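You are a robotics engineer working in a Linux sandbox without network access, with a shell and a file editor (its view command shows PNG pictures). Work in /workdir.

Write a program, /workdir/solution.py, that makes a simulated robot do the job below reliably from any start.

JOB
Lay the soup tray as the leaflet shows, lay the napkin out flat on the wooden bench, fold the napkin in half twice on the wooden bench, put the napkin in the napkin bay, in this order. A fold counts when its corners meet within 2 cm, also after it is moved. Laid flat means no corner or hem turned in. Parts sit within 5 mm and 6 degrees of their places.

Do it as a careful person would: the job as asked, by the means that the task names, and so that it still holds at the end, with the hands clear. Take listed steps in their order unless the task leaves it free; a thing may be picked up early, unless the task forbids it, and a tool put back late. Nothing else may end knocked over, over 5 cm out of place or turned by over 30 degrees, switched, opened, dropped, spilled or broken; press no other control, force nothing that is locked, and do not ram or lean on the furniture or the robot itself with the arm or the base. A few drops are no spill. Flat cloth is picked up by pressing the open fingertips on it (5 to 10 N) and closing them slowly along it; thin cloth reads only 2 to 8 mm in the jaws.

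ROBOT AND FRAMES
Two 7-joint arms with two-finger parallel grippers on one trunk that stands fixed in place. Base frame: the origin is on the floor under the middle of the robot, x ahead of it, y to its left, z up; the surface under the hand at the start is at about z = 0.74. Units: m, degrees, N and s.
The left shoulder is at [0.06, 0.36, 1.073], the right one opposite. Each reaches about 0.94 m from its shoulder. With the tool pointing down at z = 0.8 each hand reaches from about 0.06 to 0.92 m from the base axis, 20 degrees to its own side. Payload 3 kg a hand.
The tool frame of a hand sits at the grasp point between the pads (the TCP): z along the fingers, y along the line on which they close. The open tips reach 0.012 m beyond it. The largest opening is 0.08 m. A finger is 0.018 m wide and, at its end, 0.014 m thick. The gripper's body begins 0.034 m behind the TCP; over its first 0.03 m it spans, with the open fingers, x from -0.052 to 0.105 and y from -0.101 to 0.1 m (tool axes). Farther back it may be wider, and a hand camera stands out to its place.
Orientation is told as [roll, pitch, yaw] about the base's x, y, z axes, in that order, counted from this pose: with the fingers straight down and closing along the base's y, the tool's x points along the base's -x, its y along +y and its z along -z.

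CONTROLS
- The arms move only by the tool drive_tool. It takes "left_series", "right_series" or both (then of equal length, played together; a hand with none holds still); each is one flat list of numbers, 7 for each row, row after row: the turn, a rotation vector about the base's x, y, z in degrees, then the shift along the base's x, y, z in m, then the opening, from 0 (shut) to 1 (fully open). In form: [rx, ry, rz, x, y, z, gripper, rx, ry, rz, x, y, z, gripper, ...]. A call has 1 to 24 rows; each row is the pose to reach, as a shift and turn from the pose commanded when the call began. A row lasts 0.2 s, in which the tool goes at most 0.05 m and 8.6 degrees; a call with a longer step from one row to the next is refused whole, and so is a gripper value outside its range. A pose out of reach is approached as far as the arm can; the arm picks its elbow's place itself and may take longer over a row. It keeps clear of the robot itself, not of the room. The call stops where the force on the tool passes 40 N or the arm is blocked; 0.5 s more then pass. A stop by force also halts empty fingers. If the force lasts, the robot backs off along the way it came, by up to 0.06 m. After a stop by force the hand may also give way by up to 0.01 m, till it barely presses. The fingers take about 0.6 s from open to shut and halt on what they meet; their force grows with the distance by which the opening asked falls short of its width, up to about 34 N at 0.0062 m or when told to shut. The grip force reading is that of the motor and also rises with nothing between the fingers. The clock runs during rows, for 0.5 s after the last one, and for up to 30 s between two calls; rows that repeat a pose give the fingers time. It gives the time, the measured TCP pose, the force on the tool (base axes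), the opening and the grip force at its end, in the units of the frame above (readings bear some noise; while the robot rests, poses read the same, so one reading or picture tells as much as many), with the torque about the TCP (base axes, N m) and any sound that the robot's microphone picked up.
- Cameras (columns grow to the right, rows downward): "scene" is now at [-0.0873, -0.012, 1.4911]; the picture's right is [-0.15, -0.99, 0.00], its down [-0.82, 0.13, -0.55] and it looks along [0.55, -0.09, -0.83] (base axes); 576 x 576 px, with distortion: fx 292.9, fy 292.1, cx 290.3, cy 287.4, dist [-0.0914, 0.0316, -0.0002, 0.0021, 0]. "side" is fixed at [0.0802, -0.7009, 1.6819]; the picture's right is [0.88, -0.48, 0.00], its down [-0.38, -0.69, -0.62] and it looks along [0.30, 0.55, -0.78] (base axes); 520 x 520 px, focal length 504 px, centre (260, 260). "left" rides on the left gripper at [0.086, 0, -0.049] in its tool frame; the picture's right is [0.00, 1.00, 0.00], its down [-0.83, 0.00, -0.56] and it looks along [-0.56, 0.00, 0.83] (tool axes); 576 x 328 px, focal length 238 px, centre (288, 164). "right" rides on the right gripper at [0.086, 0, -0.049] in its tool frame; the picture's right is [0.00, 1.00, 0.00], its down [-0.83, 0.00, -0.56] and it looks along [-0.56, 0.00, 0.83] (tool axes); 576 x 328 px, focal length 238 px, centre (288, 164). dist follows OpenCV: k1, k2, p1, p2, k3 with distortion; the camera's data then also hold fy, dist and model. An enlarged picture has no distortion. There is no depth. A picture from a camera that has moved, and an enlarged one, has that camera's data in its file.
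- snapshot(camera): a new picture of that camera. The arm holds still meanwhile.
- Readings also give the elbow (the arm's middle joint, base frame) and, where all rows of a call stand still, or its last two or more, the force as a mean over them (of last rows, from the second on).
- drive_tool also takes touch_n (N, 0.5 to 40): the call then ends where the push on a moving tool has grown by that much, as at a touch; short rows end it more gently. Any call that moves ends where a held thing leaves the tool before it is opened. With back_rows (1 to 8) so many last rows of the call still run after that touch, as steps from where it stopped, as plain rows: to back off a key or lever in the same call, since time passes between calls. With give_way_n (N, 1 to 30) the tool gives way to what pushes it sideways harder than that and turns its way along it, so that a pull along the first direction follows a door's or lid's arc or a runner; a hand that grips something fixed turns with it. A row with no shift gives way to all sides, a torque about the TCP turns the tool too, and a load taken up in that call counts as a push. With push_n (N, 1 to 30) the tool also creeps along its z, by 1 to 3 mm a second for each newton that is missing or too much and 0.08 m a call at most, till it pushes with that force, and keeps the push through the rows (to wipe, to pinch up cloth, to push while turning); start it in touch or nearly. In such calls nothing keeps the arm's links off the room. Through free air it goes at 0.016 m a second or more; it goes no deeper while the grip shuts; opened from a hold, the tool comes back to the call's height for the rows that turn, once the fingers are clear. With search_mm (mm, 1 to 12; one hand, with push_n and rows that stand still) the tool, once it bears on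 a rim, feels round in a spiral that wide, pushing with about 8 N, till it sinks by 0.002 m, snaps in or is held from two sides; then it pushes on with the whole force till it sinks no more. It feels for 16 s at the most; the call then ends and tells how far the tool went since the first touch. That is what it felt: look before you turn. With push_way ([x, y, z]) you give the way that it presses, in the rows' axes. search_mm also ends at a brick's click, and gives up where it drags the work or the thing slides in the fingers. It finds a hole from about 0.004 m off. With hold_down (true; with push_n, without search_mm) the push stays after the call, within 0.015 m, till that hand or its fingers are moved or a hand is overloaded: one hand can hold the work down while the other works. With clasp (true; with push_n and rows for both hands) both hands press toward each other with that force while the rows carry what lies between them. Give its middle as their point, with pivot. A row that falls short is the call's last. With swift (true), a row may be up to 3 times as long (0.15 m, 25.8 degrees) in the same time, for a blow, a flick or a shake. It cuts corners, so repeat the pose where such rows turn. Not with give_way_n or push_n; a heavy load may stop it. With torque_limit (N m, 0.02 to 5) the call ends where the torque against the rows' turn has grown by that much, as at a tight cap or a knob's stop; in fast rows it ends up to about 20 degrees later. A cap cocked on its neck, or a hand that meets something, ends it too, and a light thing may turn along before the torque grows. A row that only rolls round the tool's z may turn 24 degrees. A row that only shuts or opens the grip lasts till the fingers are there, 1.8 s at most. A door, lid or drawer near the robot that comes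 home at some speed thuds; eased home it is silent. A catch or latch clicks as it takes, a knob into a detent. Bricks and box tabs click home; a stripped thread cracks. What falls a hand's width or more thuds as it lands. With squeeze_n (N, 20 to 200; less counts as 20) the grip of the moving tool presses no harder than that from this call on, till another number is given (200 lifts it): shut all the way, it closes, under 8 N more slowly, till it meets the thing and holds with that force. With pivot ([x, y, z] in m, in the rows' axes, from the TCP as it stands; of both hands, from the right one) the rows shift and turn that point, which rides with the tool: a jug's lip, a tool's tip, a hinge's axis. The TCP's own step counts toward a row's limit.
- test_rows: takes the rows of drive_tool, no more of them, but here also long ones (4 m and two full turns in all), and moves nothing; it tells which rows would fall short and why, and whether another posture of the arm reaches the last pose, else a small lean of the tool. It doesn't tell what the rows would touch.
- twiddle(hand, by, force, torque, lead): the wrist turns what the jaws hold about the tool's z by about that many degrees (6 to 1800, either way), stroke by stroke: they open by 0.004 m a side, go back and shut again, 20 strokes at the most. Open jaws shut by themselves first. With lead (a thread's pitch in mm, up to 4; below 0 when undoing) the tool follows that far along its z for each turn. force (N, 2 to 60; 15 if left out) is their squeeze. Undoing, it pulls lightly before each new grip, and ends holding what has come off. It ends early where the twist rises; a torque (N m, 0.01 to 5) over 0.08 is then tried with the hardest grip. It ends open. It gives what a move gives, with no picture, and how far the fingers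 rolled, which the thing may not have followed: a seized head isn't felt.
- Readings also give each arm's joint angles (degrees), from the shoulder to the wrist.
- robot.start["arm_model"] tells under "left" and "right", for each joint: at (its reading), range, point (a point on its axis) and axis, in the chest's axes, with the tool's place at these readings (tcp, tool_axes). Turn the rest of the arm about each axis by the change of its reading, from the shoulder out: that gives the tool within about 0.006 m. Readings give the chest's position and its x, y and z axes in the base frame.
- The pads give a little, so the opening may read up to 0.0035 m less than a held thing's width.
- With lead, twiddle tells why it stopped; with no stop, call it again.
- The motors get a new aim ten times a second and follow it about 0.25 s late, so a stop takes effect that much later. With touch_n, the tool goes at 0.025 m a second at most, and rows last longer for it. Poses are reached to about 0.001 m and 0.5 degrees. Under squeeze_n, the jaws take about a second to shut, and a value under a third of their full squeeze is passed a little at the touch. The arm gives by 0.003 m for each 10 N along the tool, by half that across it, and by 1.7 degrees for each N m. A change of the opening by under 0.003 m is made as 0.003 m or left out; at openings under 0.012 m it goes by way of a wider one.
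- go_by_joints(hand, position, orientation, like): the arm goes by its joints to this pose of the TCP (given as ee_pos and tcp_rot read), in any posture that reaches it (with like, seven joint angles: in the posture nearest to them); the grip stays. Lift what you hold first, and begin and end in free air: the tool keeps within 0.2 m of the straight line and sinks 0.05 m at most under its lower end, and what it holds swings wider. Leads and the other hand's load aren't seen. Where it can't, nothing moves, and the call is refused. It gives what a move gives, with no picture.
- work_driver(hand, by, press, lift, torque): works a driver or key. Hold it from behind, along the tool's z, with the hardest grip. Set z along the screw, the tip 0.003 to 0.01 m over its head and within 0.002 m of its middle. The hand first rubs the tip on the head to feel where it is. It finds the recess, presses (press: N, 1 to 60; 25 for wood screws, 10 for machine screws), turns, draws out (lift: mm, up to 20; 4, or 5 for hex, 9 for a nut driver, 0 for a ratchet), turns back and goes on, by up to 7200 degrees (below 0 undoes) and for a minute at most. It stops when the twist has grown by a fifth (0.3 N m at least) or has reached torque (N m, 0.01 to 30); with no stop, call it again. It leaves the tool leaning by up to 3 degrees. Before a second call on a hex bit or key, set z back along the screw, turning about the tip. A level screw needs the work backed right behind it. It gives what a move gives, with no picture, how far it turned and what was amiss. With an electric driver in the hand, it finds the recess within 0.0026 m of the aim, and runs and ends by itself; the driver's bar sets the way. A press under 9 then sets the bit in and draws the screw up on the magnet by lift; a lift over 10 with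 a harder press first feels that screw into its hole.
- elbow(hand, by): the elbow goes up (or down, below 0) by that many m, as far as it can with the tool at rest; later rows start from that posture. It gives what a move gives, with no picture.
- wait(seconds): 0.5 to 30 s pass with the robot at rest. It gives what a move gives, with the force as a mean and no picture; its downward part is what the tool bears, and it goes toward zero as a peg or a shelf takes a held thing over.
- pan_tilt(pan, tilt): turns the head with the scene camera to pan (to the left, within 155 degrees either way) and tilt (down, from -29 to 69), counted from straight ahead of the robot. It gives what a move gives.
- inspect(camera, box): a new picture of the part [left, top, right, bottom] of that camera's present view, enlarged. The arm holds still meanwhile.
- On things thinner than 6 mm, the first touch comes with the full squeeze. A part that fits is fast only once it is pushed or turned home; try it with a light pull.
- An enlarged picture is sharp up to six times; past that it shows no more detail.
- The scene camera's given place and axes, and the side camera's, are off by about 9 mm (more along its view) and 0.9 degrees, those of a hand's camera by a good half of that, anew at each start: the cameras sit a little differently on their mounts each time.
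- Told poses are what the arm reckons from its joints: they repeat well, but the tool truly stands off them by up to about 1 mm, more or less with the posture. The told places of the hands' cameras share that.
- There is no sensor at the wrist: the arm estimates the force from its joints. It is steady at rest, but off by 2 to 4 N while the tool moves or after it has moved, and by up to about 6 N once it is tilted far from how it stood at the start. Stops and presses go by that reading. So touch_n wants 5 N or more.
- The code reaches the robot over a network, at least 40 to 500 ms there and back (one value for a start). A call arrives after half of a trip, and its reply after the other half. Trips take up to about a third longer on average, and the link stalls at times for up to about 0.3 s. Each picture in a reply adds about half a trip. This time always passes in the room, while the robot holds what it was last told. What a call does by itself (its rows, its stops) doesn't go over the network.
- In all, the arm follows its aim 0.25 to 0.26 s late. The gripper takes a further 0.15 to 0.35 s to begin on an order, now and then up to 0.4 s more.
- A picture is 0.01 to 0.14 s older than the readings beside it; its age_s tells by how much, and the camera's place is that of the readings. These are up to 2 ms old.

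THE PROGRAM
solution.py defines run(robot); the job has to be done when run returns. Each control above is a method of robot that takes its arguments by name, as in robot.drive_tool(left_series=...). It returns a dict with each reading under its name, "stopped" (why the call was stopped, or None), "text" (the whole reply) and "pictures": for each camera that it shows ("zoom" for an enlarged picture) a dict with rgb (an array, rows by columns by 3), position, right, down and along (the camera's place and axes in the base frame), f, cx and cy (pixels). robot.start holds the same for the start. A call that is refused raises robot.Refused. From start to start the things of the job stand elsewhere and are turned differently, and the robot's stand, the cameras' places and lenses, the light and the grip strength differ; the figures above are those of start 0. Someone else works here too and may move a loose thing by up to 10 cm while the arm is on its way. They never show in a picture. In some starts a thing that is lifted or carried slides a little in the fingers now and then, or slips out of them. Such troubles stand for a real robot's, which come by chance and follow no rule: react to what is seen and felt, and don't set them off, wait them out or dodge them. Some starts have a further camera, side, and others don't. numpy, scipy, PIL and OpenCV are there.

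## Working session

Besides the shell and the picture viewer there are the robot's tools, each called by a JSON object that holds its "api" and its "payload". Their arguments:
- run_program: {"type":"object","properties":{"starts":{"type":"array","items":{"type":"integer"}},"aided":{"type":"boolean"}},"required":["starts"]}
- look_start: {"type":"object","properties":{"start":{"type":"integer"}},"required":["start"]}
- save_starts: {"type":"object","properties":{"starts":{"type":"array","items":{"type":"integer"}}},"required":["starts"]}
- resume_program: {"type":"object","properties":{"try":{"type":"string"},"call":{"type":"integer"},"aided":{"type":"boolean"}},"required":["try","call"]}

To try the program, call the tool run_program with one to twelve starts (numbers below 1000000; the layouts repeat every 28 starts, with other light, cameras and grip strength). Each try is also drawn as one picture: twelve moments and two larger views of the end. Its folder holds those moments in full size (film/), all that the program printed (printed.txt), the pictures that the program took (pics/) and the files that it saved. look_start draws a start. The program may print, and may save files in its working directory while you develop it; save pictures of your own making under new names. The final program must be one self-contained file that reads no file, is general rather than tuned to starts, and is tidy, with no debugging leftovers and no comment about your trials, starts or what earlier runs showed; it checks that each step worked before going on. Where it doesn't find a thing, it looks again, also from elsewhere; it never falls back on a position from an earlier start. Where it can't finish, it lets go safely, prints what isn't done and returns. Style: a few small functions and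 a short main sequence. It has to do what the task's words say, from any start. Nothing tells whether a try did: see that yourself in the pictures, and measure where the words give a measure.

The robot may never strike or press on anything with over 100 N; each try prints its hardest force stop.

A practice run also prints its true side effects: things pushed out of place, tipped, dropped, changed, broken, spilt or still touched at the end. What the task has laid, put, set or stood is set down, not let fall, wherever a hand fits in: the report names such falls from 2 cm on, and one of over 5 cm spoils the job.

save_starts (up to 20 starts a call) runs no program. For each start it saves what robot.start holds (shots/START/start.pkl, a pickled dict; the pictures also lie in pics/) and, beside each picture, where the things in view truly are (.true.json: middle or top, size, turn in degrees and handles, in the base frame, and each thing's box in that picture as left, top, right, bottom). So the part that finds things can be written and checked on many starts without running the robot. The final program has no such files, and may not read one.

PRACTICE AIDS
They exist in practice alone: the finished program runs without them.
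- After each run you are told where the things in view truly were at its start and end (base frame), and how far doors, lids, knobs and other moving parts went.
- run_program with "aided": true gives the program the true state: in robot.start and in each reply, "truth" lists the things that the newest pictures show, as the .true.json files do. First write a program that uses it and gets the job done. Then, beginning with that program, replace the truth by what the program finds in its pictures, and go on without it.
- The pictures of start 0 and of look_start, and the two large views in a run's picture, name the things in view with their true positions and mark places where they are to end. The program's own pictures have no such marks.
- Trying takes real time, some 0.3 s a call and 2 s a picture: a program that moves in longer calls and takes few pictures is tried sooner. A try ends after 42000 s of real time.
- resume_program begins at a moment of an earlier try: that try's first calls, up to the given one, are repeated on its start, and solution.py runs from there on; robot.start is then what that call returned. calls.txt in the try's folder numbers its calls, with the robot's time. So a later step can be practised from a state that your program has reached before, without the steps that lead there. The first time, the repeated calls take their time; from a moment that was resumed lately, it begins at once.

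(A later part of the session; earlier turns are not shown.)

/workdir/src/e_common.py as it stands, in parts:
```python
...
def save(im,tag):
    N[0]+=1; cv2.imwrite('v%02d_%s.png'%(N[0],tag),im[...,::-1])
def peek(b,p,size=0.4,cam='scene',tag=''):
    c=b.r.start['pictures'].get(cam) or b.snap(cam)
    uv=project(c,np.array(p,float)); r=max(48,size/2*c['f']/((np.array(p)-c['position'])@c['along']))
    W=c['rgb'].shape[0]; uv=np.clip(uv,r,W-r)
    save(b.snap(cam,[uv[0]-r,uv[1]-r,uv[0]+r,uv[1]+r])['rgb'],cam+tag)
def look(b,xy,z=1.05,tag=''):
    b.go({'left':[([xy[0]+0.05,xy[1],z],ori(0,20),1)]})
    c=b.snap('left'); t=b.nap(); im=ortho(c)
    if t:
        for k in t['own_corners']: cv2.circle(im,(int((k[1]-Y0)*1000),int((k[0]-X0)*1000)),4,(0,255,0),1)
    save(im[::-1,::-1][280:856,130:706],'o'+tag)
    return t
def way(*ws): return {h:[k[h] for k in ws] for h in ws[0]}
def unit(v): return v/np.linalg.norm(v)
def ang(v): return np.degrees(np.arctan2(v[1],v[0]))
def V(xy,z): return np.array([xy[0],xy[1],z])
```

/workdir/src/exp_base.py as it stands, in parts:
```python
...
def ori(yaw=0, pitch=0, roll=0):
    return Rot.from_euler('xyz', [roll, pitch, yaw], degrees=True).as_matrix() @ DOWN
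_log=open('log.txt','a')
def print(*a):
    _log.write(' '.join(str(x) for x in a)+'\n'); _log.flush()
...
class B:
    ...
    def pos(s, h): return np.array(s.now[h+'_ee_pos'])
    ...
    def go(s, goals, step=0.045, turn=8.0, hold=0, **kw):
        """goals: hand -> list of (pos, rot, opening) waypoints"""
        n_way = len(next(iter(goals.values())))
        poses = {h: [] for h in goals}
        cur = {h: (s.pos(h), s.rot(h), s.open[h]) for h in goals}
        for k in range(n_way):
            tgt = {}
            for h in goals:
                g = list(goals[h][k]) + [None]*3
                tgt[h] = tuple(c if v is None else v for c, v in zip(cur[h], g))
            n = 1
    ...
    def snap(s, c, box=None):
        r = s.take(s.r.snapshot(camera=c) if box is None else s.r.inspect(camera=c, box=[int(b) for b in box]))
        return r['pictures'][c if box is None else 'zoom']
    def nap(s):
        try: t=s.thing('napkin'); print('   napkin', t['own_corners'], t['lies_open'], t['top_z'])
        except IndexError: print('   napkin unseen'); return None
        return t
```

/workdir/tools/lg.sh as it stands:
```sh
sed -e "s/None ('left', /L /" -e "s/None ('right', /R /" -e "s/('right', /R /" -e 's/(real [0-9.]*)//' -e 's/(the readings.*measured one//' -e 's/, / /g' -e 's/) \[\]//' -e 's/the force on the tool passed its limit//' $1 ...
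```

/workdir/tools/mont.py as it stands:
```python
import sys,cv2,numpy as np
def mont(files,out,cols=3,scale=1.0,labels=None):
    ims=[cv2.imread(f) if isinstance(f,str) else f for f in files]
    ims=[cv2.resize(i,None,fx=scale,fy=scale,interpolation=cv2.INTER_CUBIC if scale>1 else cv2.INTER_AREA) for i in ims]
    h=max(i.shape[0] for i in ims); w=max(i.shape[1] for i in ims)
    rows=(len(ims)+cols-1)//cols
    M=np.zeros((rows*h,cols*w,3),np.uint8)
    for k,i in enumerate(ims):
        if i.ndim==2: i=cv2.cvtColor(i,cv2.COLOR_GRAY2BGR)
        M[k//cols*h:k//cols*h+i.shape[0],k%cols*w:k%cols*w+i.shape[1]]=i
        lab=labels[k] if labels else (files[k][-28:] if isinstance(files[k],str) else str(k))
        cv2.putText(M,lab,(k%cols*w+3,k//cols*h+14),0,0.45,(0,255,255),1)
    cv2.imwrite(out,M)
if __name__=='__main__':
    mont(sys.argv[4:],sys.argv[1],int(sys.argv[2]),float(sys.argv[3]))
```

View /workdir/view/a.png

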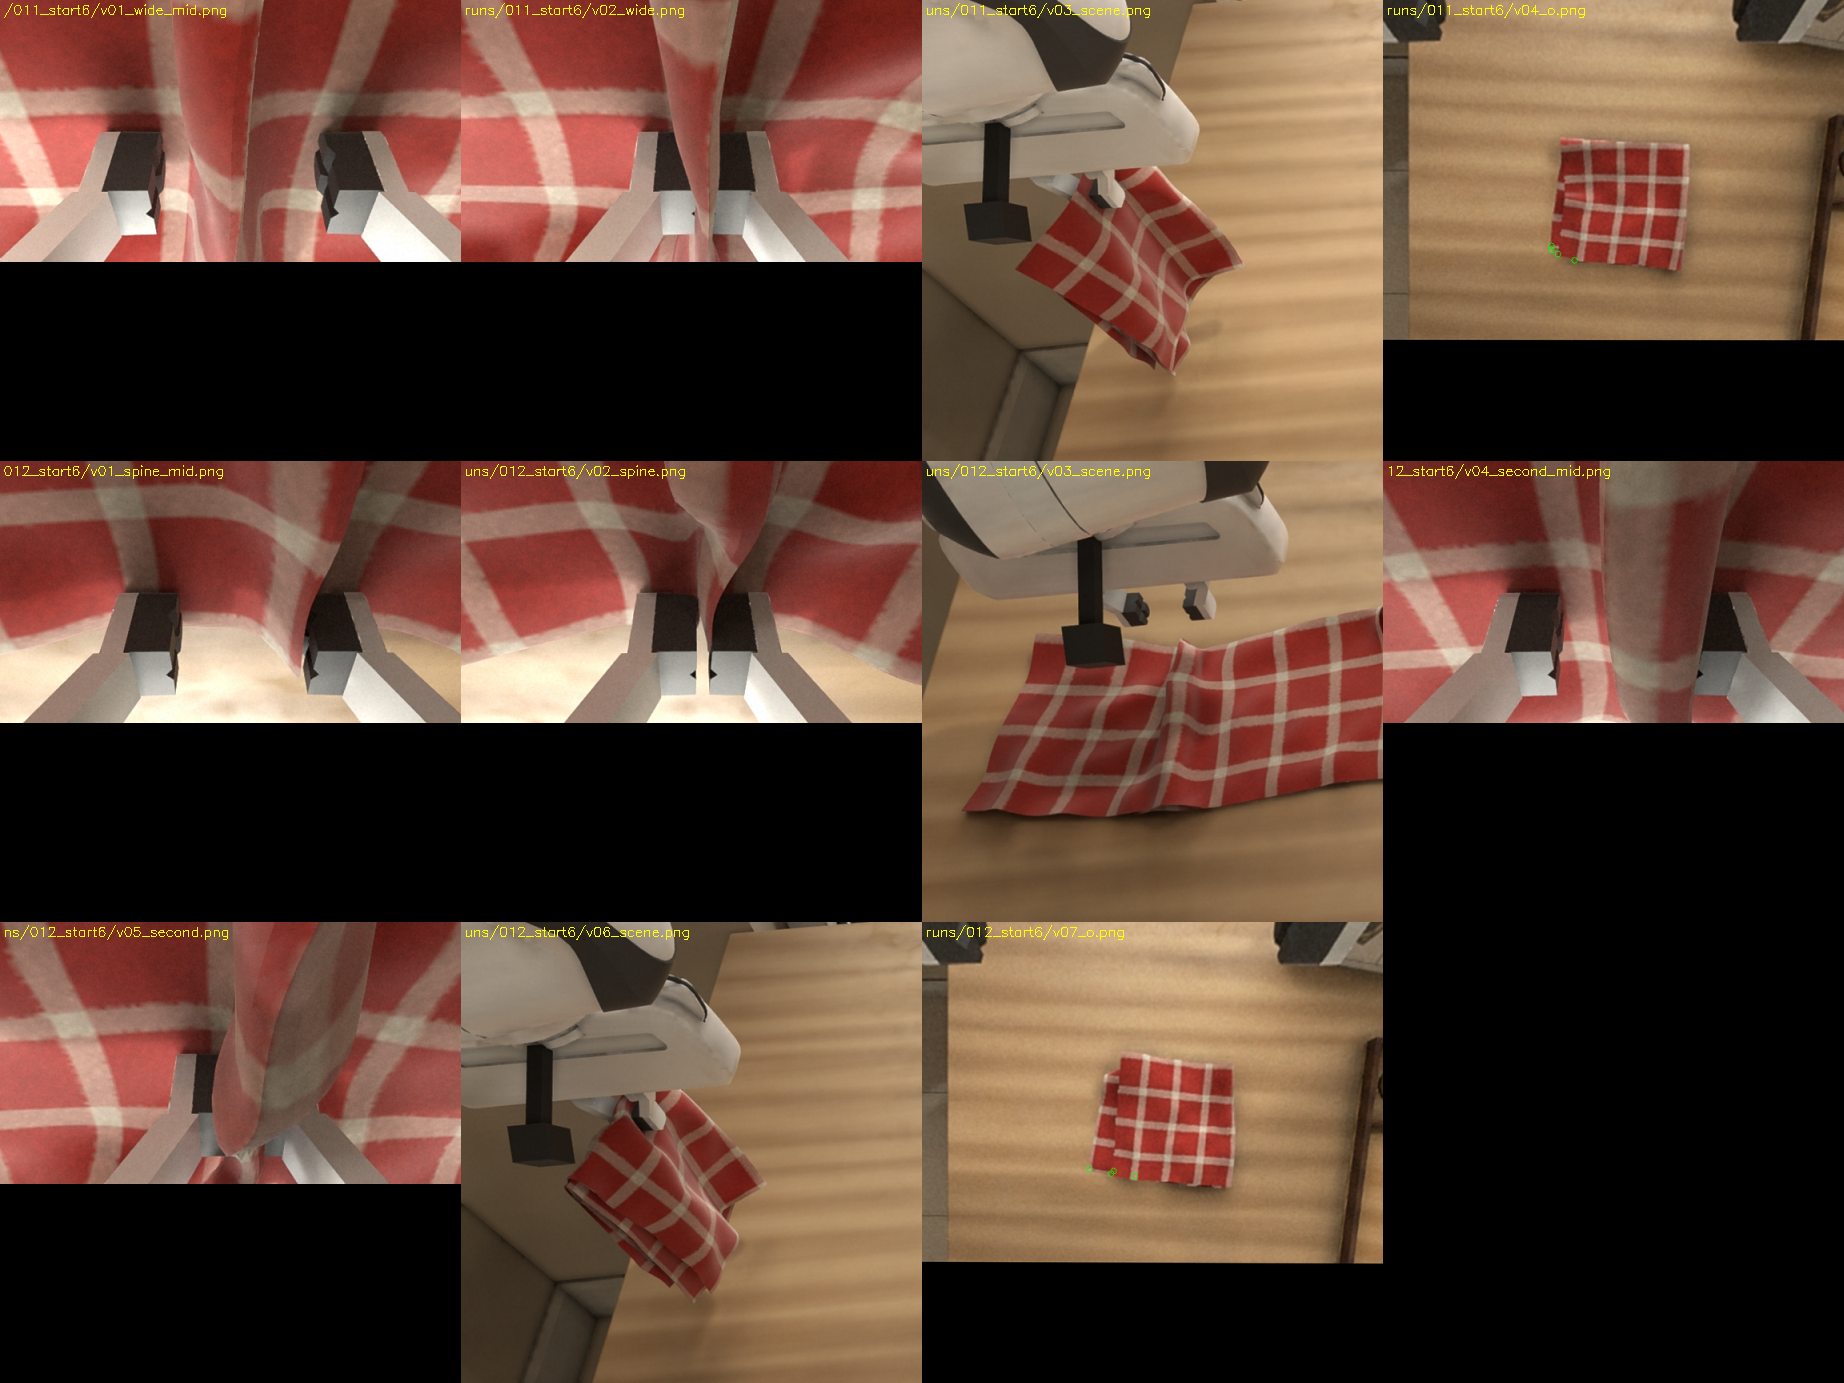

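```bash
cd /workdir
cat > src/e_pin.py <<'E'
def zoom(b,tag,h='left'): save(b.snap(h)['rgb'],tag)
def pin(b,p,yaw,o,f,tag,o2=0.1,shift=0,n=np.zeros(2),roll=0,pitch=0,z0=0.05,z1=0.02):
    print('== pinch',tag)
    R=ori(yaw)@Rot.from_euler('xy',[roll,pitch],degrees=True).as_matrix()
    b.go({'left':[(V(p,Z+z0),R,o),(V(p,Z+z1),)]},hold=1)
    b.go({'left':[(None,),(b.pos('left')+np.r_[shift*n,0],None,o2)]},rows=4,push_n=f)
    if o2<=0.1: b.go({'left':[(b.pos('left')+[0,0,0.001],None,0)]},hold=2)
    zoom(b,tag); b.nap()
    return b.now['left_gripper_width']
def finish(b,lay=True):
    p=b.pos('left')[:2]; u=np.array([0,1.])
    b.go({'left':[(V(p,0.93),),(V(p+0.08*u,0.93),)]},hold=1)
    peek(b,V(p+0.05*u,0.85),0.35); b.nap()
    if not lay: return
    b.go({'left':[(V(p+0.05*u,0.90),),(V(p-0.10*u,0.772),),(V(p-0.12*u,0.762),)]},hold=1)
    b.go({'left':[(None,None,0.4),(b.pos('left')+[0,0,0.07],)]},rows=3)
    look(b,(0.5,0.35))
E
cat > mk.sh <<'E'
cat src/exp_base.py src/e_common.py src/e_pin.py > solution.py; cat >> solution.py
E
bash mk.sh <<'E'
def run(robot):
    b=B(robot); b.snap('left'); t=b.nap()
    pin(b,(0.577,0.388),0,1,7,'spine',o2=0.7)
    b.go({'left':[(b.pos('left')+[0,0,0.03],)]})
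    pin(b,(0.515,0.388),0,0.7,7,'centre')
    finish(b)
E
```

```text
(no output)
```

{"api": "resume_program", "payload": {"try": "009_start6", "call": 55, "aided": true}}

```text
start 6: the program ran to its end; ended at 137 s after 16 calls; force stops 0; side effects: none; picture: runs/013_start6/film.png
truly, at the start (base frame, m): soup tray middle [0.454, -0.077, 0.751], turned -97.0 degrees; straw bowl stand middle [0.269, -0.413, 0.762], turned -96.0 degrees; clay soup bowl middle [0.304, -0.546, 0.781], turned -171.0 degrees; soup bowl lid middle [0.432, -0.456, 0.771], turned -88.0 degrees; sauce dish middle [0.563, -0.413, 0.767], turned -88.0 degrees; sauce dish middle [0.541, -0.547, 0.767], turned -50.0 degrees; sauce dish middle [0.429, -0.552, 0.767], turned -81.0 degrees; cork coaster middle [0.42, -0.352, 0.757], turned -88.0 degrees; red clay tumbler middle [0.504, -0.349, 0.786], turned -88.0 degrees; salt shaker middle [0.664, -0.412, 0.769], turned 148.0 degrees; napkin middle [0.834, 0.411, 0.758], its own corners [[0.805, 0.379, 0.741], [0.777, 0.456, 0.78], [0.783, 0.482, 0.741], [0.909, 0.354, 0.741]], 26% lying open; wooden bench top [0.63, -0.1, 0.74], turned -90.0 degrees; napkin bay top [0.414, -0.01, 0.746], turned -97.0 degrees; tray leaflet middle [0.785, -0.052, 0.873], turned -101.0 degrees; table ware board middle [0.429, -0.438, 0.745], turned -88.0 degrees
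truly, at the end (base frame, m): soup tray middle [0.454, -0.077, 0.751], turned -97.0 degrees; straw bowl stand middle [0.269, -0.413, 0.762], turned -96.0 degrees; clay soup bowl middle [0.304, -0.546, 0.781], turned -171.0 degrees; soup bowl lid middle [0.432, -0.456, 0.771], turned -88.0 degrees; sauce dish middle [0.563, -0.413, 0.767], turned -88.0 degrees; sauce dish middle [0.541, -0.547, 0.767], turned -50.0 degrees; sauce dish middle [0.429, -0.552, 0.767], turned -81.0 degrees; cork coaster middle [0.42, -0.352, 0.757], turned -88.0 degrees; red clay tumbler middle [0.504, -0.349, 0.786], turned -88.0 degrees; salt shaker middle [0.664, -0.412, 0.769], turned 148.0 degrees; napkin middle [0.507, 0.312, 0.749], its own corners [[0.414, 0.359, 0.741], [0.429, 0.341, 0.741], [0.44, 0.388, 0.743], [0.452, 0.373, 0.741]], 26% lying open; wooden bench top [0.63, -0.1, 0.74], turned -90.0 degrees; napkin bay top [0.414, -0.01, 0.746], turned -97.0 degrees; tray leaflet middle [0.785, -0.052, 0.873], turned -101.0 degrees
```

```bash
cd /workdir; bash mk.sh <<'E'
def run(robot):
    b=B(robot); b.snap('left'); t=b.nap()
    pin(b,(0.548,0.388),0,0.9,7,'near')
    finish(b)
E
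```

```text
(no output)
```

{"api": "resume_program", "payload": {"try": "009_start6", "call": 55, "aided": true}}

```text
start 6: the program ran to its end; ended at 137 s after 12 calls; force stops 0; side effects: none; picture: runs/014_start6/film.png
truly, at the start (base frame, m): soup tray middle [0.454, -0.077, 0.751], turned -97.0 degrees; straw bowl stand middle [0.269, -0.413, 0.762], turned -96.0 degrees; clay soup bowl middle [0.304, -0.546, 0.781], turned -171.0 degrees; soup bowl lid middle [0.432, -0.456, 0.771], turned -88.0 degrees; sauce dish middle [0.563, -0.413, 0.767], turned -88.0 degrees; sauce dish middle [0.541, -0.547, 0.767], turned -50.0 degrees; sauce dish middle [0.429, -0.552, 0.767], turned -81.0 degrees; cork coaster middle [0.42, -0.352, 0.757], turned -88.0 degrees; red clay tumbler middle [0.504, -0.349, 0.786], turned -88.0 degrees; salt shaker middle [0.664, -0.412, 0.769], turned 148.0 degrees; napkin middle [0.834, 0.411, 0.758], its own corners [[0.805, 0.379, 0.741], [0.777, 0.456, 0.78], [0.783, 0.482, 0.741], [0.909, 0.354, 0.741]], 26% lying open; wooden bench top [0.63, -0.1, 0.74], turned -90.0 degrees; napkin bay top [0.414, -0.01, 0.746], turned -97.0 degrees; tray leaflet middle [0.785, -0.052, 0.873], turned -101.0 degrees; table ware board middle [0.429, -0.438, 0.745], turned -88.0 degrees
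truly, at the end (base frame, m): soup tray middle [0.454, -0.077, 0.751], turned -97.0 degrees; straw bowl stand middle [0.269, -0.413, 0.762], turned -96.0 degrees; clay soup bowl middle [0.304, -0.546, 0.781], turned -171.0 degrees; soup bowl lid middle [0.432, -0.456, 0.771], turned -88.0 degrees; sauce dish middle [0.563, -0.413, 0.767], turned -88.0 degrees; sauce dish middle [0.541, -0.547, 0.767], turned -50.0 degrees; sauce dish middle [0.429, -0.552, 0.767], turned -81.0 degrees; cork coaster middle [0.42, -0.352, 0.757], turned -88.0 degrees; red clay tumbler middle [0.504, -0.349, 0.786], turned -88.0 degrees; salt shaker middle [0.664, -0.412, 0.769], turned 148.0 degrees; napkin middle [0.523, 0.324, 0.746], its own corners [[0.473, 0.419, 0.741], [0.456, 0.38, 0.741], [0.464, 0.407, 0.747], [0.479, 0.42, 0.742]], 26% lying open; wooden bench top [0.63, -0.1, 0.74], turned -90.0 degrees; napkin bay top [0.414, -0.01, 0.746], turned -97.0 degrees; tray leaflet middle [0.785, -0.052, 0.873], turned -101.0 degrees
```

```bash
cd /workdir; for r in 013 014; do grep -v '^go' runs/${r}_start6/log.txt; grep '^go' runs/${r}_start6/log.txt | awk '{printf "%s ", $(NF-2)}'; echo; done; python3 tools/mont.py view/a.png 4 0.8 runs/01[34]_start6/v*.png
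```

```text
   napkin [[0.44, 0.232, 0.741], [0.433, 0.244, 0.742], [0.441, 0.54, 0.744], [0.447, 0.536, 0.741]] 0.51 0.759
== pinch spine
   napkin [[0.449, 0.234, 0.741], [0.442, 0.246, 0.743], [0.451, 0.538, 0.745], [0.455, 0.533, 0.741]] 0.47 0.759
== pinch centre
   napkin [[0.446, 0.255, 0.741], [0.44, 0.274, 0.743], [0.448, 0.512, 0.745], [0.451, 0.509, 0.741]] 0.4 0.772
   napkin [[0.424, 0.484, 0.798], [0.437, 0.471, 0.799], [0.444, 0.48, 0.79], [0.446, 0.476, 0.793]] 0.08 0.945
   napkin [[0.414, 0.359, 0.741], [0.429, 0.341, 0.741], [0.44, 0.388, 0.743], [0.452, 0.373, 0.741]] 0.26 0.78
0.0799, 0.0552, 0.0557, 0.0557, 0.0075, 0.0026, 0.0026, 0.0026, 0.0319, 0.0801, 
   napkin [[0.44, 0.232, 0.741], [0.433, 0.244, 0.742], [0.441, 0.54, 0.744], [0.447, 0.536, 0.741]] 0.51 0.759
== pinch near
   napkin [[0.451, 0.247, 0.741], [0.444, 0.266, 0.743], [0.456, 0.521, 0.744], [0.454, 0.522, 0.741]] 0.41 0.77
   napkin [[0.479, 0.479, 0.761], [0.469, 0.469, 0.78], [0.481, 0.503, 0.775], [0.482, 0.48, 0.763]] 0.09 0.945
   napkin [[0.473, 0.419, 0.741], [0.456, 0.38, 0.741], [0.464, 0.407, 0.747], [0.479, 0.42, 0.742]] 0.26 0.772
0.0717, 0.0073, 0.0026, 0.0026, 0.0026, 0.0319, 0.0799, 
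```

View /workdir/view/a.png

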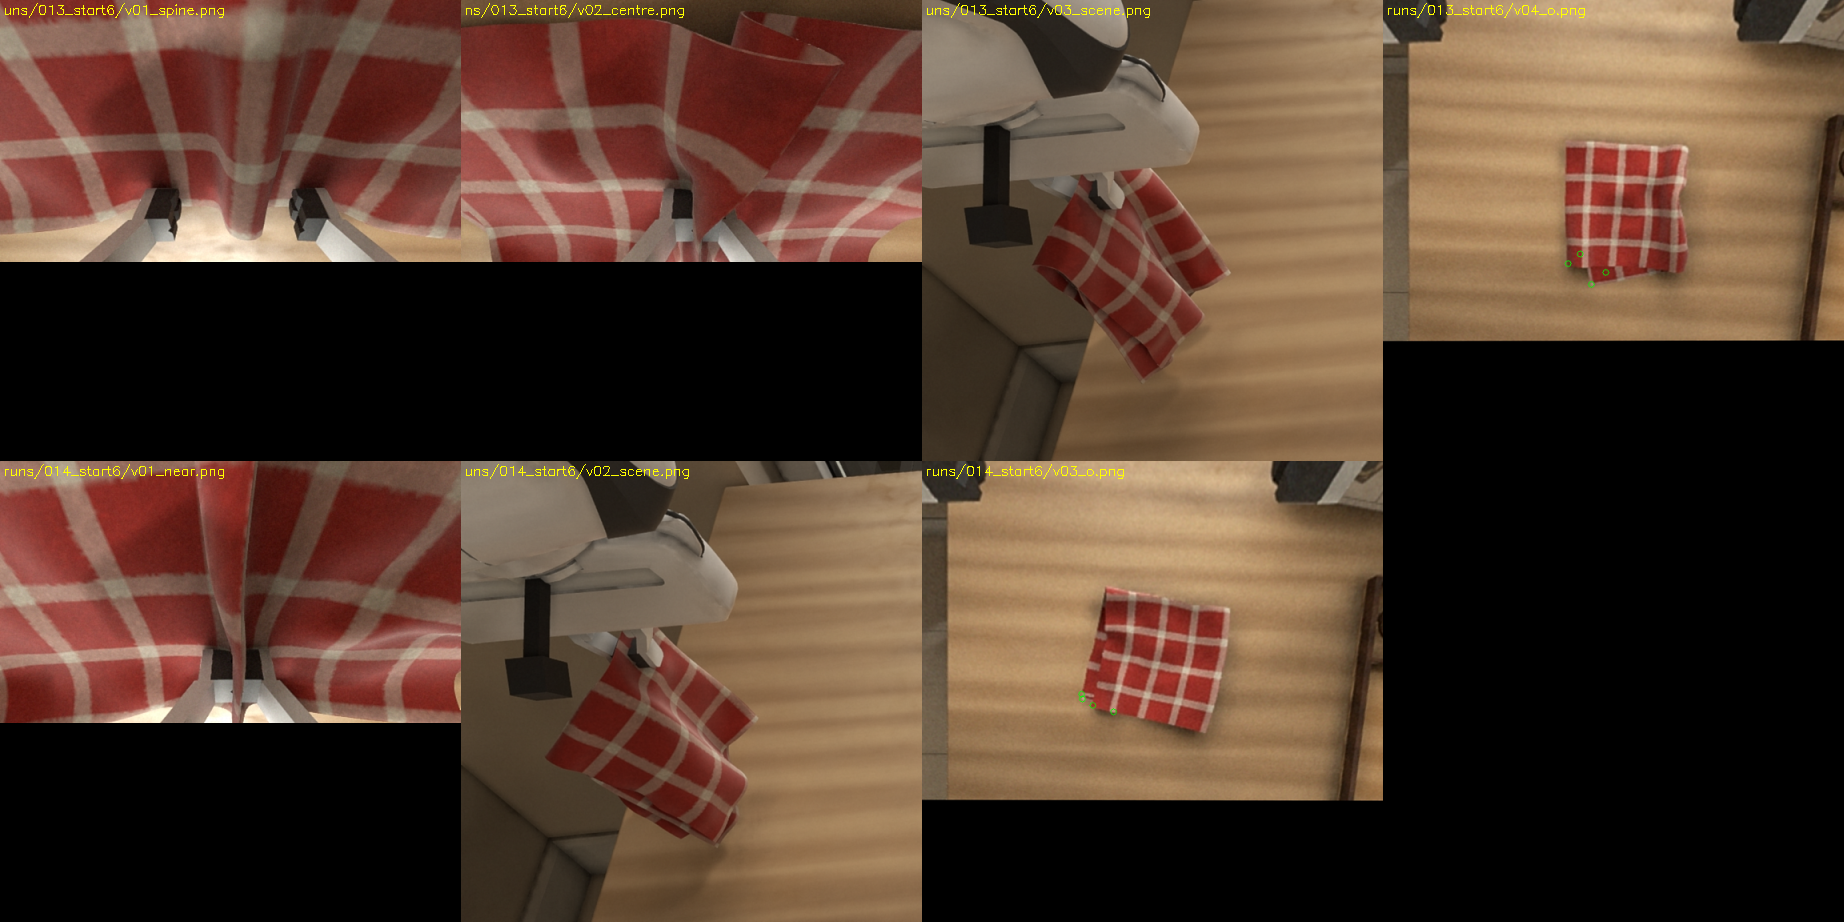

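```bash
cd /workdir
cat > src/e_two.py <<'E'
def hand_frame(out,lean=0,roll=0):
    """camera towards `out` (deg), body leaning outwards by lean"""
    return ori(out+180)@Rot.from_euler('yx',[-lean,roll],degrees=True).as_matrix()
def D(a): return np.array([np.cos(np.radians(a)),np.sin(np.radians(a))])
def pair(c,a,half,z,lean=15,o=None):
    return {'right':(V(c-half*D(a),z),hand_frame(a+180,lean),o),'left':(V(c+half*D(a),z),hand_frame(a,lean),o)}
def close(b,hs,f=6):
    b.go({h:[(None,),(None,None,0.1)] for h in hs},rows=3,push_n=f)
    b.go({h:[(b.pos(h)+[0,0,0.001],None,0)] for h in hs},hold=2)
def lay(b,c,a,half,way_deg,lean=15,L=0.14,over=0.02):
    d=D(way_deg)
    b.go(way(pair(c-d*(L+over),a,half,Z+0.02+L+0.015,lean),pair(c-d*(L+over-0.015),a,half,Z+0.02+L-0.005,lean),pair(c-d*over,a,half,Z+0.028,lean),pair(c,a,half,Z+0.022,lean)),hold=1)
    b.nap()
    b.go(way(pair(c,a,half,Z+0.022,lean,0.35),pair(c,a,half+0.02,Z+0.09,lean)),rows=3)
def spread(t):
    K=np.array(t['own_corners']); print('   pairs mm',[(i,j,int(1000*np.linalg.norm(K[i]-K[j]))) for i in range(4) for j in range(i)])
E
cat > mk.sh <<'E'
cat src/exp_base.py src/e_common.py src/e_pin.py src/e_two.py > solution.py; cat >> solution.py
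E
bash mk.sh <<'E'
def run(robot):
    b=B(robot); b.snap('left'); t=b.nap()
    K=np.array(t['own_corners'])[:,:2]
    R=(K[0]+K[1])/2; L=(K[2]+K[3])/2; c=(L+R)/2; a=ang(L-R); half=0.12
    b.go(pair(c,a,half+0.02,0.93,o=0.45))
    b.go(way(pair(c,a,half,Z+0.06),pair(c,a,half,Z+0.021)),hold=1)
    close(b,('left','right')); b.nap()
    s=np.array([0.47,0.25]); m=s+0.16*D(110)
    b.go(way(pair(c,a,half,0.93),pair((c+m)/2,55,half,0.93),pair(m,20,half,0.93)))
    peek(b,V(m,0.85),0.5); b.nap()
    lay(b,s,20,half,-70)
    b.go({'right':[([0.35,0.0,1.0],ori(60))],'left':[(b.pos('left')+[0,0.05,0.1],)]})
    t=look(b,(0.47,0.33)); spread(t)
    K=np.array(t['own_corners'])[:,:2]
    e=K.mean(0); u=unit(K[2]+K[3]-K[0]-K[1]); a=ang(u)+90
    c=e-0.072*D(a); half=0.064
    b.go(pair(c,a,half+0.05,0.90,o=0.55))
    b.go(way(pair(c,a,half,Z+0.06),pair(c,a,half,Z+0.04)),hold=1)
    peek(b,V(c,0.85),0.5)
    b.go({'right':[pair(c,a,half,Z+0.022)['right']]},hold=1)
    close(b,('right',)); b.nap(); zoom(b,'l')
    b.go({'left':[pair(c,a,half,Z+0.022)['left']]},hold=1)
    close(b,('left',)); b.nap(); zoom(b,'l')
    b.go(pair(c,a,half,0.93),hold=1); b.nap(); zoom(b,'l')
    lay(b,c-0.03*D(a-90),a,half,a+90)
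    b.go({'right':[([0.35,0.0,1.0],ori(60))],'left':[(b.pos('left')+[0,0.05,0.1],)]})
    t=look(b,(0.47,0.33)); spread(t)
E
python3 - <<'E'
exec(open('/workdir/solution.py').read().replace("open('log.txt','a')","open('/tmp/log.txt','a')"))
import builtins
builtins.print(hand_frame(90,15).round(2))
E
```

```text
[[ 0.    1.   -0.  ]
 [ 0.97 -0.   -0.26]
 [-0.26  0.   -0.97]]
```

{"api": "resume_program", "payload": {"try": "007_start6", "call": 38, "aided": true}}

```text
start 6: the program crashed; ended at 90 s after 1 calls; force stops 0; side effects: none; picture: runs/015_start6/film.png
truly, at the start (base frame, m): soup tray middle [0.454, -0.077, 0.751], turned -97.0 degrees; straw bowl stand middle [0.269, -0.413, 0.762], turned -96.0 degrees; clay soup bowl middle [0.304, -0.546, 0.781], turned -171.0 degrees; soup bowl lid middle [0.432, -0.456, 0.771], turned -88.0 degrees; sauce dish middle [0.563, -0.413, 0.767], turned -88.0 degrees; sauce dish middle [0.541, -0.547, 0.767], turned -50.0 degrees; sauce dish middle [0.429, -0.552, 0.767], turned -81.0 degrees; cork coaster middle [0.42, -0.352, 0.757], turned -88.0 degrees; red clay tumbler middle [0.504, -0.349, 0.786], turned -88.0 degrees; salt shaker middle [0.664, -0.412, 0.769], turned 148.0 degrees; napkin middle [0.834, 0.411, 0.758], its own corners [[0.805, 0.379, 0.741], [0.777, 0.456, 0.78], [0.783, 0.482, 0.741], [0.909, 0.354, 0.741]], 26% lying open; wooden bench top [0.63, -0.1, 0.74], turned -90.0 degrees; napkin bay top [0.414, -0.01, 0.746], turned -97.0 degrees; tray leaflet middle [0.785, -0.052, 0.873], turned -101.0 degrees; table ware board middle [0.429, -0.438, 0.745], turned -88.0 degrees
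truly, at the end (base frame, m): soup tray middle [0.454, -0.077, 0.751], turned -97.0 degrees; straw bowl stand middle [0.269, -0.413, 0.762], turned -96.0 degrees; clay soup bowl middle [0.304, -0.546, 0.781], turned -171.0 degrees; soup bowl lid middle [0.432, -0.456, 0.771], turned -88.0 degrees; sauce dish middle [0.563, -0.413, 0.767], turned -88.0 degrees; sauce dish middle [0.541, -0.547, 0.767], turned -50.0 degrees; sauce dish middle [0.429, -0.552, 0.767], turned -81.0 degrees; cork coaster middle [0.42, -0.352, 0.757], turned -88.0 degrees; red clay tumbler middle [0.504, -0.349, 0.786], turned -88.0 degrees; salt shaker middle [0.664, -0.412, 0.769], turned 148.0 degrees; napkin middle [0.453, 0.389, 0.742], its own corners [[0.602, 0.231, 0.741], [0.296, 0.256, 0.742], [0.305, 0.535, 0.741], [0.604, 0.531, 0.741]], 95% lying open; wooden bench top [0.63, -0.1, 0.74], turned -90.0 degrees; napkin bay top [0.414, -0.01, 0.746], turned -97.0 degrees; tray leaflet middle [0.785, -0.052, 0.873], turned -101.0 degrees
Traceback (most recent call last):
  File "solution.py", line 161, in run
    b.go(pair(c,a,half+0.02,0.93,o=0.45))
    ~~~~^^^^^^^^^^^^^^^^^^^^^^^^^^^^^^^^^
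  File "solution.py", line 61, in go
    n = max(n, int(np.ceil(np.linalg.norm(np.array(tgt[h][0])-cur[h][0])/step)), int(np.ceil(np.degrees(Rot.from_matrix(tgt[h][1]@cur[h][1].T).magnitude())/turn)), kw.get('rows',1))
                                                                                                                        ~~~~~~~~~^~~~~~~~~~~~
ValueError: matmul: Input operand 0 does not have enough dimensions (has 0, gufunc core with signature (n?,k),(k,m?)->(n?,m?) requires 1)
```

```bash
cd /workdir; cd runs/015_start6; bash ../../tools/lg.sh log.txt 190; python3 ../../tools/mont.py ../../view/a.png 4 0.8 v*.png
```

```text
   napkin [[0.602 0.231 0.741] [0.296 0.256 0.742] [0.305 0.535 0.741] [0.604 0.531 0.741]] 0.95 0.753[ WARN:0@0.009] global loadsave.cpp:275 findDecoder imread_('v*.png'): can't open/read file: check file path/integrity
Traceback (most recent call last):
  File "/workdir/runs/015_start6/../../tools/mont.py", line 15, in <module>
    mont(sys.argv[4:],sys.argv[1],int(sys.argv[2]),float(sys.argv[3]))
    ~~~~^^^^^^^^^^^^^^^^^^^^^^^^^^^^^^^^^^^^^^^^^^^^^^^^^^^^^^^^^^^^^^
  File "/workdir/runs/015_start6/../../tools/mont.py", line 4, in mont
    ims=[cv2.resize(i,None,fx=scale,fy=scale,interpolation=cv2.INTER_CUBIC if scale>1 else cv2.INTER_AREA) for i in ims]
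         ~~~~~~~~~~^^^^^^^^^^^^^^^^^^^^^^^^^^^^^^^^^^^^^^^^^^^^^^^^^^^^^^^^^^^^^^^^^^^^^^^^^^^^^^^^^^^^^^^
cv2.error: OpenCV(4.12.0) /io/opencv/modules/imgproc/src/resize.cpp:4208: error: (-215:Assertion failed) !ssize.empty() in function 'resize'
```

View /workdir/view/a.png

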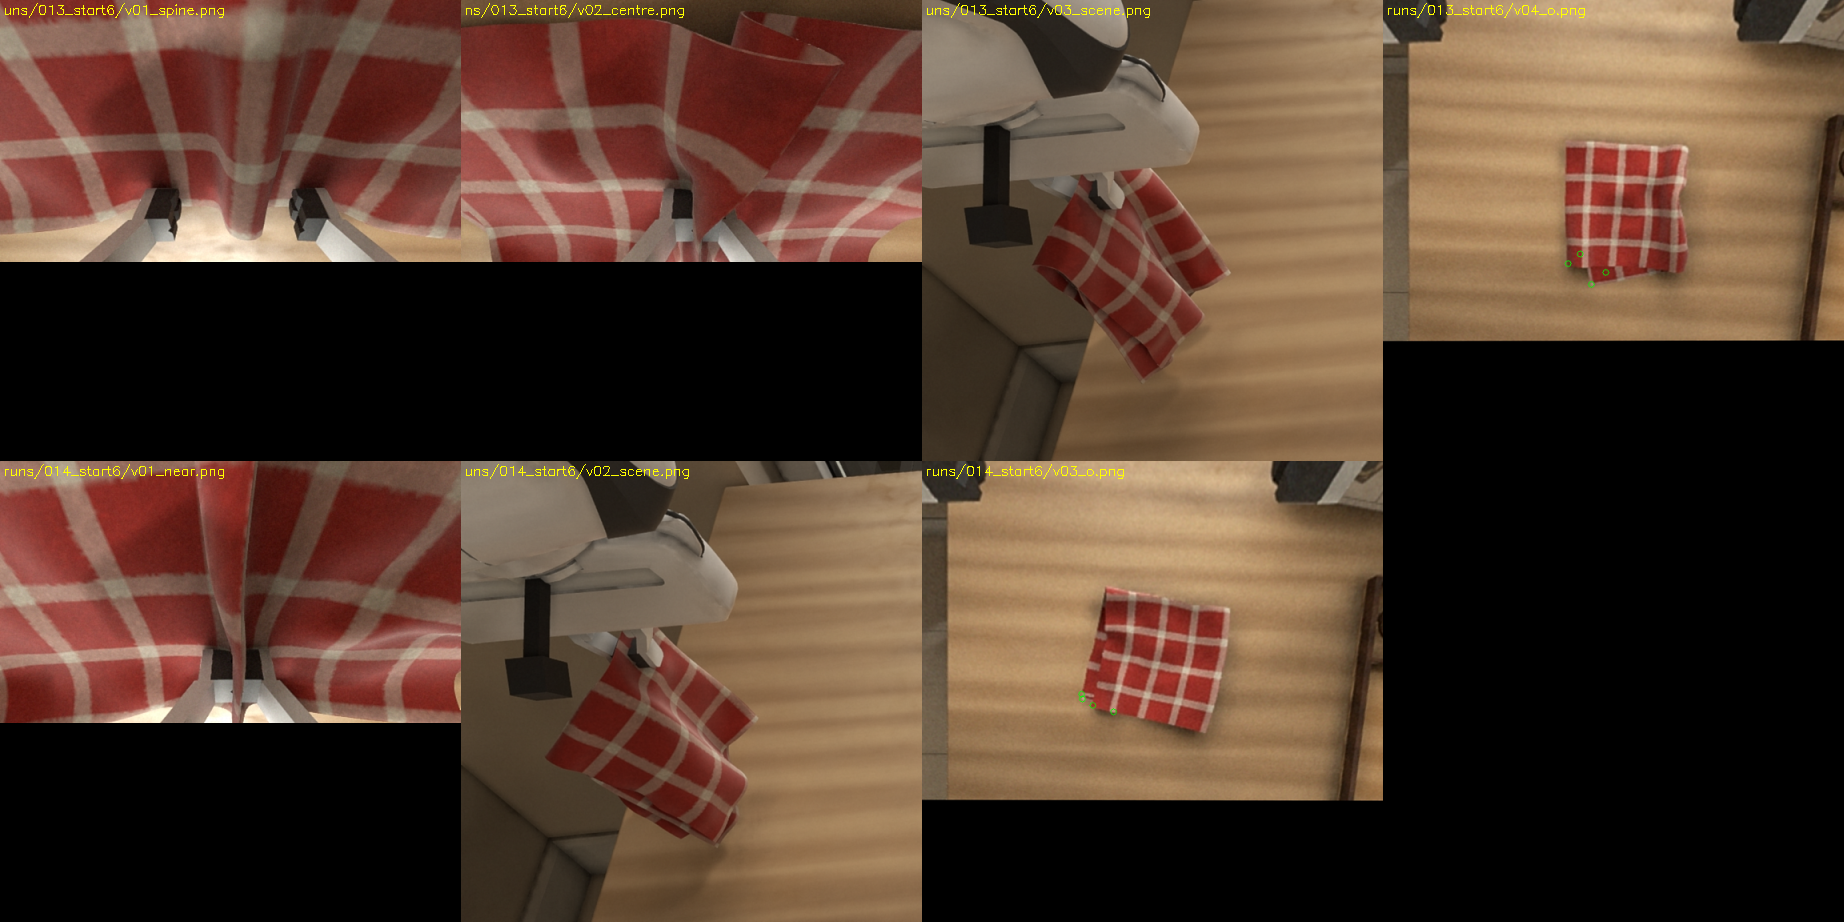

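```bash
cd /workdir; sed -i 's|        n_way = len(next(iter(goals.values())))|        goals = {h: [w] if isinstance(w, tuple) else w for h, w in goals.items()}\n&|' src/exp_base.py solution.py; python3 -m py_compile solution.py
```

```text
(no output)
```

{"api": "resume_program", "payload": {"try": "007_start6", "call": 38, "aided": true}}

```text
start 6: the program ran to its end; ended at 145 s after 32 calls; force stops 0; side effects: none; picture: runs/016_start6/film.png
truly, at the start (base frame, m): soup tray middle [0.454, -0.077, 0.751], turned -97.0 degrees; straw bowl stand middle [0.269, -0.413, 0.762], turned -96.0 degrees; clay soup bowl middle [0.304, -0.546, 0.781], turned -171.0 degrees; soup bowl lid middle [0.432, -0.456, 0.771], turned -88.0 degrees; sauce dish middle [0.563, -0.413, 0.767], turned -88.0 degrees; sauce dish middle [0.541, -0.547, 0.767], turned -50.0 degrees; sauce dish middle [0.429, -0.552, 0.767], turned -81.0 degrees; cork coaster middle [0.42, -0.352, 0.757], turned -88.0 degrees; red clay tumbler middle [0.504, -0.349, 0.786], turned -88.0 degrees; salt shaker middle [0.664, -0.412, 0.769], turned 148.0 degrees; napkin middle [0.834, 0.411, 0.758], its own corners [[0.805, 0.379, 0.741], [0.777, 0.456, 0.78], [0.783, 0.482, 0.741], [0.909, 0.354, 0.741]], 26% lying open; wooden bench top [0.63, -0.1, 0.74], turned -90.0 degrees; napkin bay top [0.414, -0.01, 0.746], turned -97.0 degrees; tray leaflet middle [0.785, -0.052, 0.873], turned -101.0 degrees; table ware board middle [0.429, -0.438, 0.745], turned -88.0 degrees
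truly, at the end (base frame, m): soup tray middle [0.454, -0.077, 0.751], turned -97.0 degrees; straw bowl stand middle [0.269, -0.413, 0.762], turned -96.0 degrees; clay soup bowl middle [0.304, -0.546, 0.781], turned -171.0 degrees; soup bowl lid middle [0.432, -0.456, 0.771], turned -88.0 degrees; sauce dish middle [0.563, -0.413, 0.767], turned -88.0 degrees; sauce dish middle [0.541, -0.547, 0.767], turned -50.0 degrees; sauce dish middle [0.429, -0.552, 0.767], turned -81.0 degrees; cork coaster middle [0.42, -0.352, 0.757], turned -88.0 degrees; red clay tumbler middle [0.504, -0.349, 0.786], turned -88.0 degrees; salt shaker middle [0.664, -0.412, 0.769], turned 148.0 degrees; napkin middle [0.582, 0.304, 0.773], its own corners [[0.531, 0.23, 0.741], [0.52, 0.319, 0.741], [0.536, 0.299, 0.741], [0.577, 0.31, 0.74]], 17% lying open; wooden bench top [0.63, -0.1, 0.74], turned -90.0 degrees; napkin bay top [0.414, -0.01, 0.746], turned -97.0 degrees
```

```bash
cd /workdir; cd runs/016_start6; bash ../../tools/lg.sh log.txt 190; python3 ../../tools/mont.py ../../view/a.png 4 0.8 v*.png
```

```text
   napkin [[0.602 0.231 0.741] [0.296 0.256 0.742] [0.305 0.535 0.741] [0.604 0.531 0.741]] 0.95 0.753
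go 93.7  R [0.4497 0.2479 0.9307] [0.2 -15.2 89.1] [-1.0 -1.7 -1.8] 0.037 0.2) ('left' [0.4556 0.5277 0.9306] [0.0 -14.9 -91.1] [-1.0 0.9 -1.4] 0.0359 0.0
go 96.0  R [0.4488 0.2678 0.7613] [-0.1 -14.8 89.2] [-2.3 -1.7 -0.3] 0.037 0.1) ('left' [0.4531 0.5095 0.7605] [0.0 -14.9 -91.1] [0.2 0.4 -0.7] 0.0359 0.0
go 100.0  L [0.4538 0.5075 0.7553] [0.1 -14.7 -91.3] [-1.1 1.5 6.6] 0.0073 0.1) R [0.4492 0.2712 0.7554] [-0.1 -14.9 89.0] [-2.6 -0.6 5.7] 0.007 0.6
go 101.6  L [0.4533 0.507 0.7554] [0.1 -14.9 -91.2] [-0.9 0.7 2.7] 0.002 17.2) R [0.449 0.2711 0.7555] [-0.2 -15.0 89.0] [-2.5 -0.9 4.2] 0.002 17.9
   napkin [[0.584 0.23 0.741] [0.315 0.249 0.742] [0.323 0.546 0.742] [0.588 0.534 0.741]] 0.88 0.762
go 105.4  R [0.3024 0.3587 0.9268] [0.0 -15.0 20.1] [-1.2 -0.4 -1.8] 0.002 17.9) ('left' [0.5273 0.4411 0.9289] [0.0 -14.9 -159.8] [-1.0 1.6 -0.7] 0.002 16.6
   napkin [[0.277 0.329 0.776] [0.285 0.353 0.774] [0.555 0.46 0.779] [0.555 0.438 0.778]] 0.1 0.93
go 108.0  R [0.3573 0.209 0.7621] [0.0 -15.0 19.7] [-1.8 -2.2 0.0] 0.002 18.2) ('left' [0.5829 0.2913 0.762] [0.0 -15.2 -160.2] [-1.9 1.2 0.3] 0.002 16.4
   napkin [[0.279 0.322 0.741] [0.288 0.329 0.741] [0.567 0.43 0.744] [0.564 0.425 0.741]] 0.48 0.763
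go 109.8  R [0.3383 0.2017 0.8291] [0.0 -15.0 20.3] [-0.8 -1.8 -0.5] 0.0279 0.1) ('left' [0.6017 0.2986 0.8299] [0.0 -15.2 -160.1] [-0.4 -0.5 -2.2] 0.0279 0.1
go 111.6  R [0.3494 0.0005 1.0008] [0.0 -0.4 59.7] [-0.6 -1.5 -1.1] 0.0279 0.1) ('left' [0.6023 0.3486 0.9295] [0.0 -15.2 -160.1] [-1.1 -0.3 -0.6] 0.0279 0.1
go 116.4  L [0.5194 0.3296 1.0512] [-0.1 20.2 -0.1] [0.9 0.9 -0.9] 0.0781 0.1
   napkin [[0.279 0.322 0.741] [0.288 0.329 0.741] [0.567 0.43 0.744] [0.564 0.426 0.741]] 0.5 0.761
   pairs mm [(1 0 11) (2 0 307) (2 1 296) (3 0 303) (3 1 292) (3 2 5)]
go 119.2  R [0.4891 0.2021 0.9] [-0.1 -14.6 110.2] [-0.8 -1.7 -1.2] 0.0429 0.1) ('left' [0.4104 0.4152 0.8997] [0.2 -14.9 -70.3] [-0.8 0.4 0.1] 0.0436 0.0
go 121.2  R [0.4703 0.2488 0.7804] [0.1 -15.0 110.0] [-1.5 -1.3 -1.1] 0.0429 0.0) ('left' [0.4277 0.3702 0.7792] [-0.1 -15.2 -69.6] [-0.5 0.0 0.5] 0.0436 0.0
go 122.4  R [0.4716 0.2488 0.7614] [0.0 -15.3 110.0] [-3.2 -2.5 -0.9] 0.0429 0.1
go 125.8  R [0.4708 0.2519 0.7553] [-0.2 -15.2 110.1] [-1.4 -2.0 5.3] 0.0075 0.2
go 127.1  R [0.4701 0.2515 0.7554] [-0.3 -15.2 110.1] [-1.3 -1.2 3.7] 0.002 16.2
   napkin [[0.286 0.309 0.741] [0.295 0.316 0.741] [0.57 0.416 0.745] [0.567 0.416 0.741]] 0.48 0.76
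go 128.2  L [0.4266 0.3696 0.7626] [0.0 -14.9 -70.1] [-0.5 0.6 0.7] 0.0436 0.1
go 131.3  L [0.4284 0.3676 0.7558] [0.1 -14.8 -70.2] [-2.1 0.1 5.8] 0.0073 0.1
go 132.4  L [0.4281 0.3665 0.7559] [0.1 -14.8 -70.2] [-1.7 1.2 4.0] 0.0 7.3
   napkin [[0.286 0.309 0.741] [0.295 0.316 0.741] [0.567 0.418 0.744] [0.564 0.417 0.741]] 0.47 0.76
go 135.5  R [0.4711 0.2484 0.927] [0.1 -15.1 109.9] [-2.6 -2.1 -1.3] 0.002 15.5) ('left' [0.4266 0.3699 0.9294] [-0.4 -15.2 -69.8] [-0.5 0.1 -1.5] 0.0 7.7
   napkin [[0.425 0.213 0.741] [0.427 0.288 0.746] [0.444 0.265 0.741] [0.489 0.274 0.741]] 0.13 0.928
go 137.2  R [0.5817 0.2881 0.916] [0.1 -15.1 109.9] [-2.7 -0.4 -2.5] 0.002 15.7) ('left' [0.5499 0.4135 0.9145] [0.0 -14.8 -70.1] [-0.9 0.4 -0.9] 0.0 7.4
SHORT  tilt: [-6.5 58.8]
   napkin [[0.531 0.232 0.741] [0.524 0.322 0.741] [0.536 0.298 0.741] [0.579 0.31 0.741]] 0.14 0.917
go 139.7  R [0.4508 0.2198 0.8299] [-0.1 -14.7 109.8] [-1.8 -2.6 -1.0] 0.0277 0.0) ('left' [0.392 0.378 0.83] [0.2 -14.9 -70.1] [0.0 -0.4 -2.6] 0.0275 0.0
go 142.4  R [0.3494 0.0006 1.0002] [0.0 -0.4 60.1] [-1.4 -1.0 -1.3] 0.0277 0.2) ('left' [0.3931 0.428 0.9291] [0.2 -15.0 -70.0] [-0.6 0.6 -1.6] 0.0275 0.0
go 145.0  L [0.5193 0.3294 1.0505] [0.2 19.9 0.2] [-1.9 0.0 -0.9] 0.0801 0.0
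   napkin [[0.531 0.23 0.741] [0.52 0.319 0.741] [0.536 0.299 0.741] [0.577 0.31 0.74]] 0.17 0.858
   pairs mm [(1 0 89) (2 0 69) (2 1 25) (3 0 92) (3 1 57) (3 2 42)]
```

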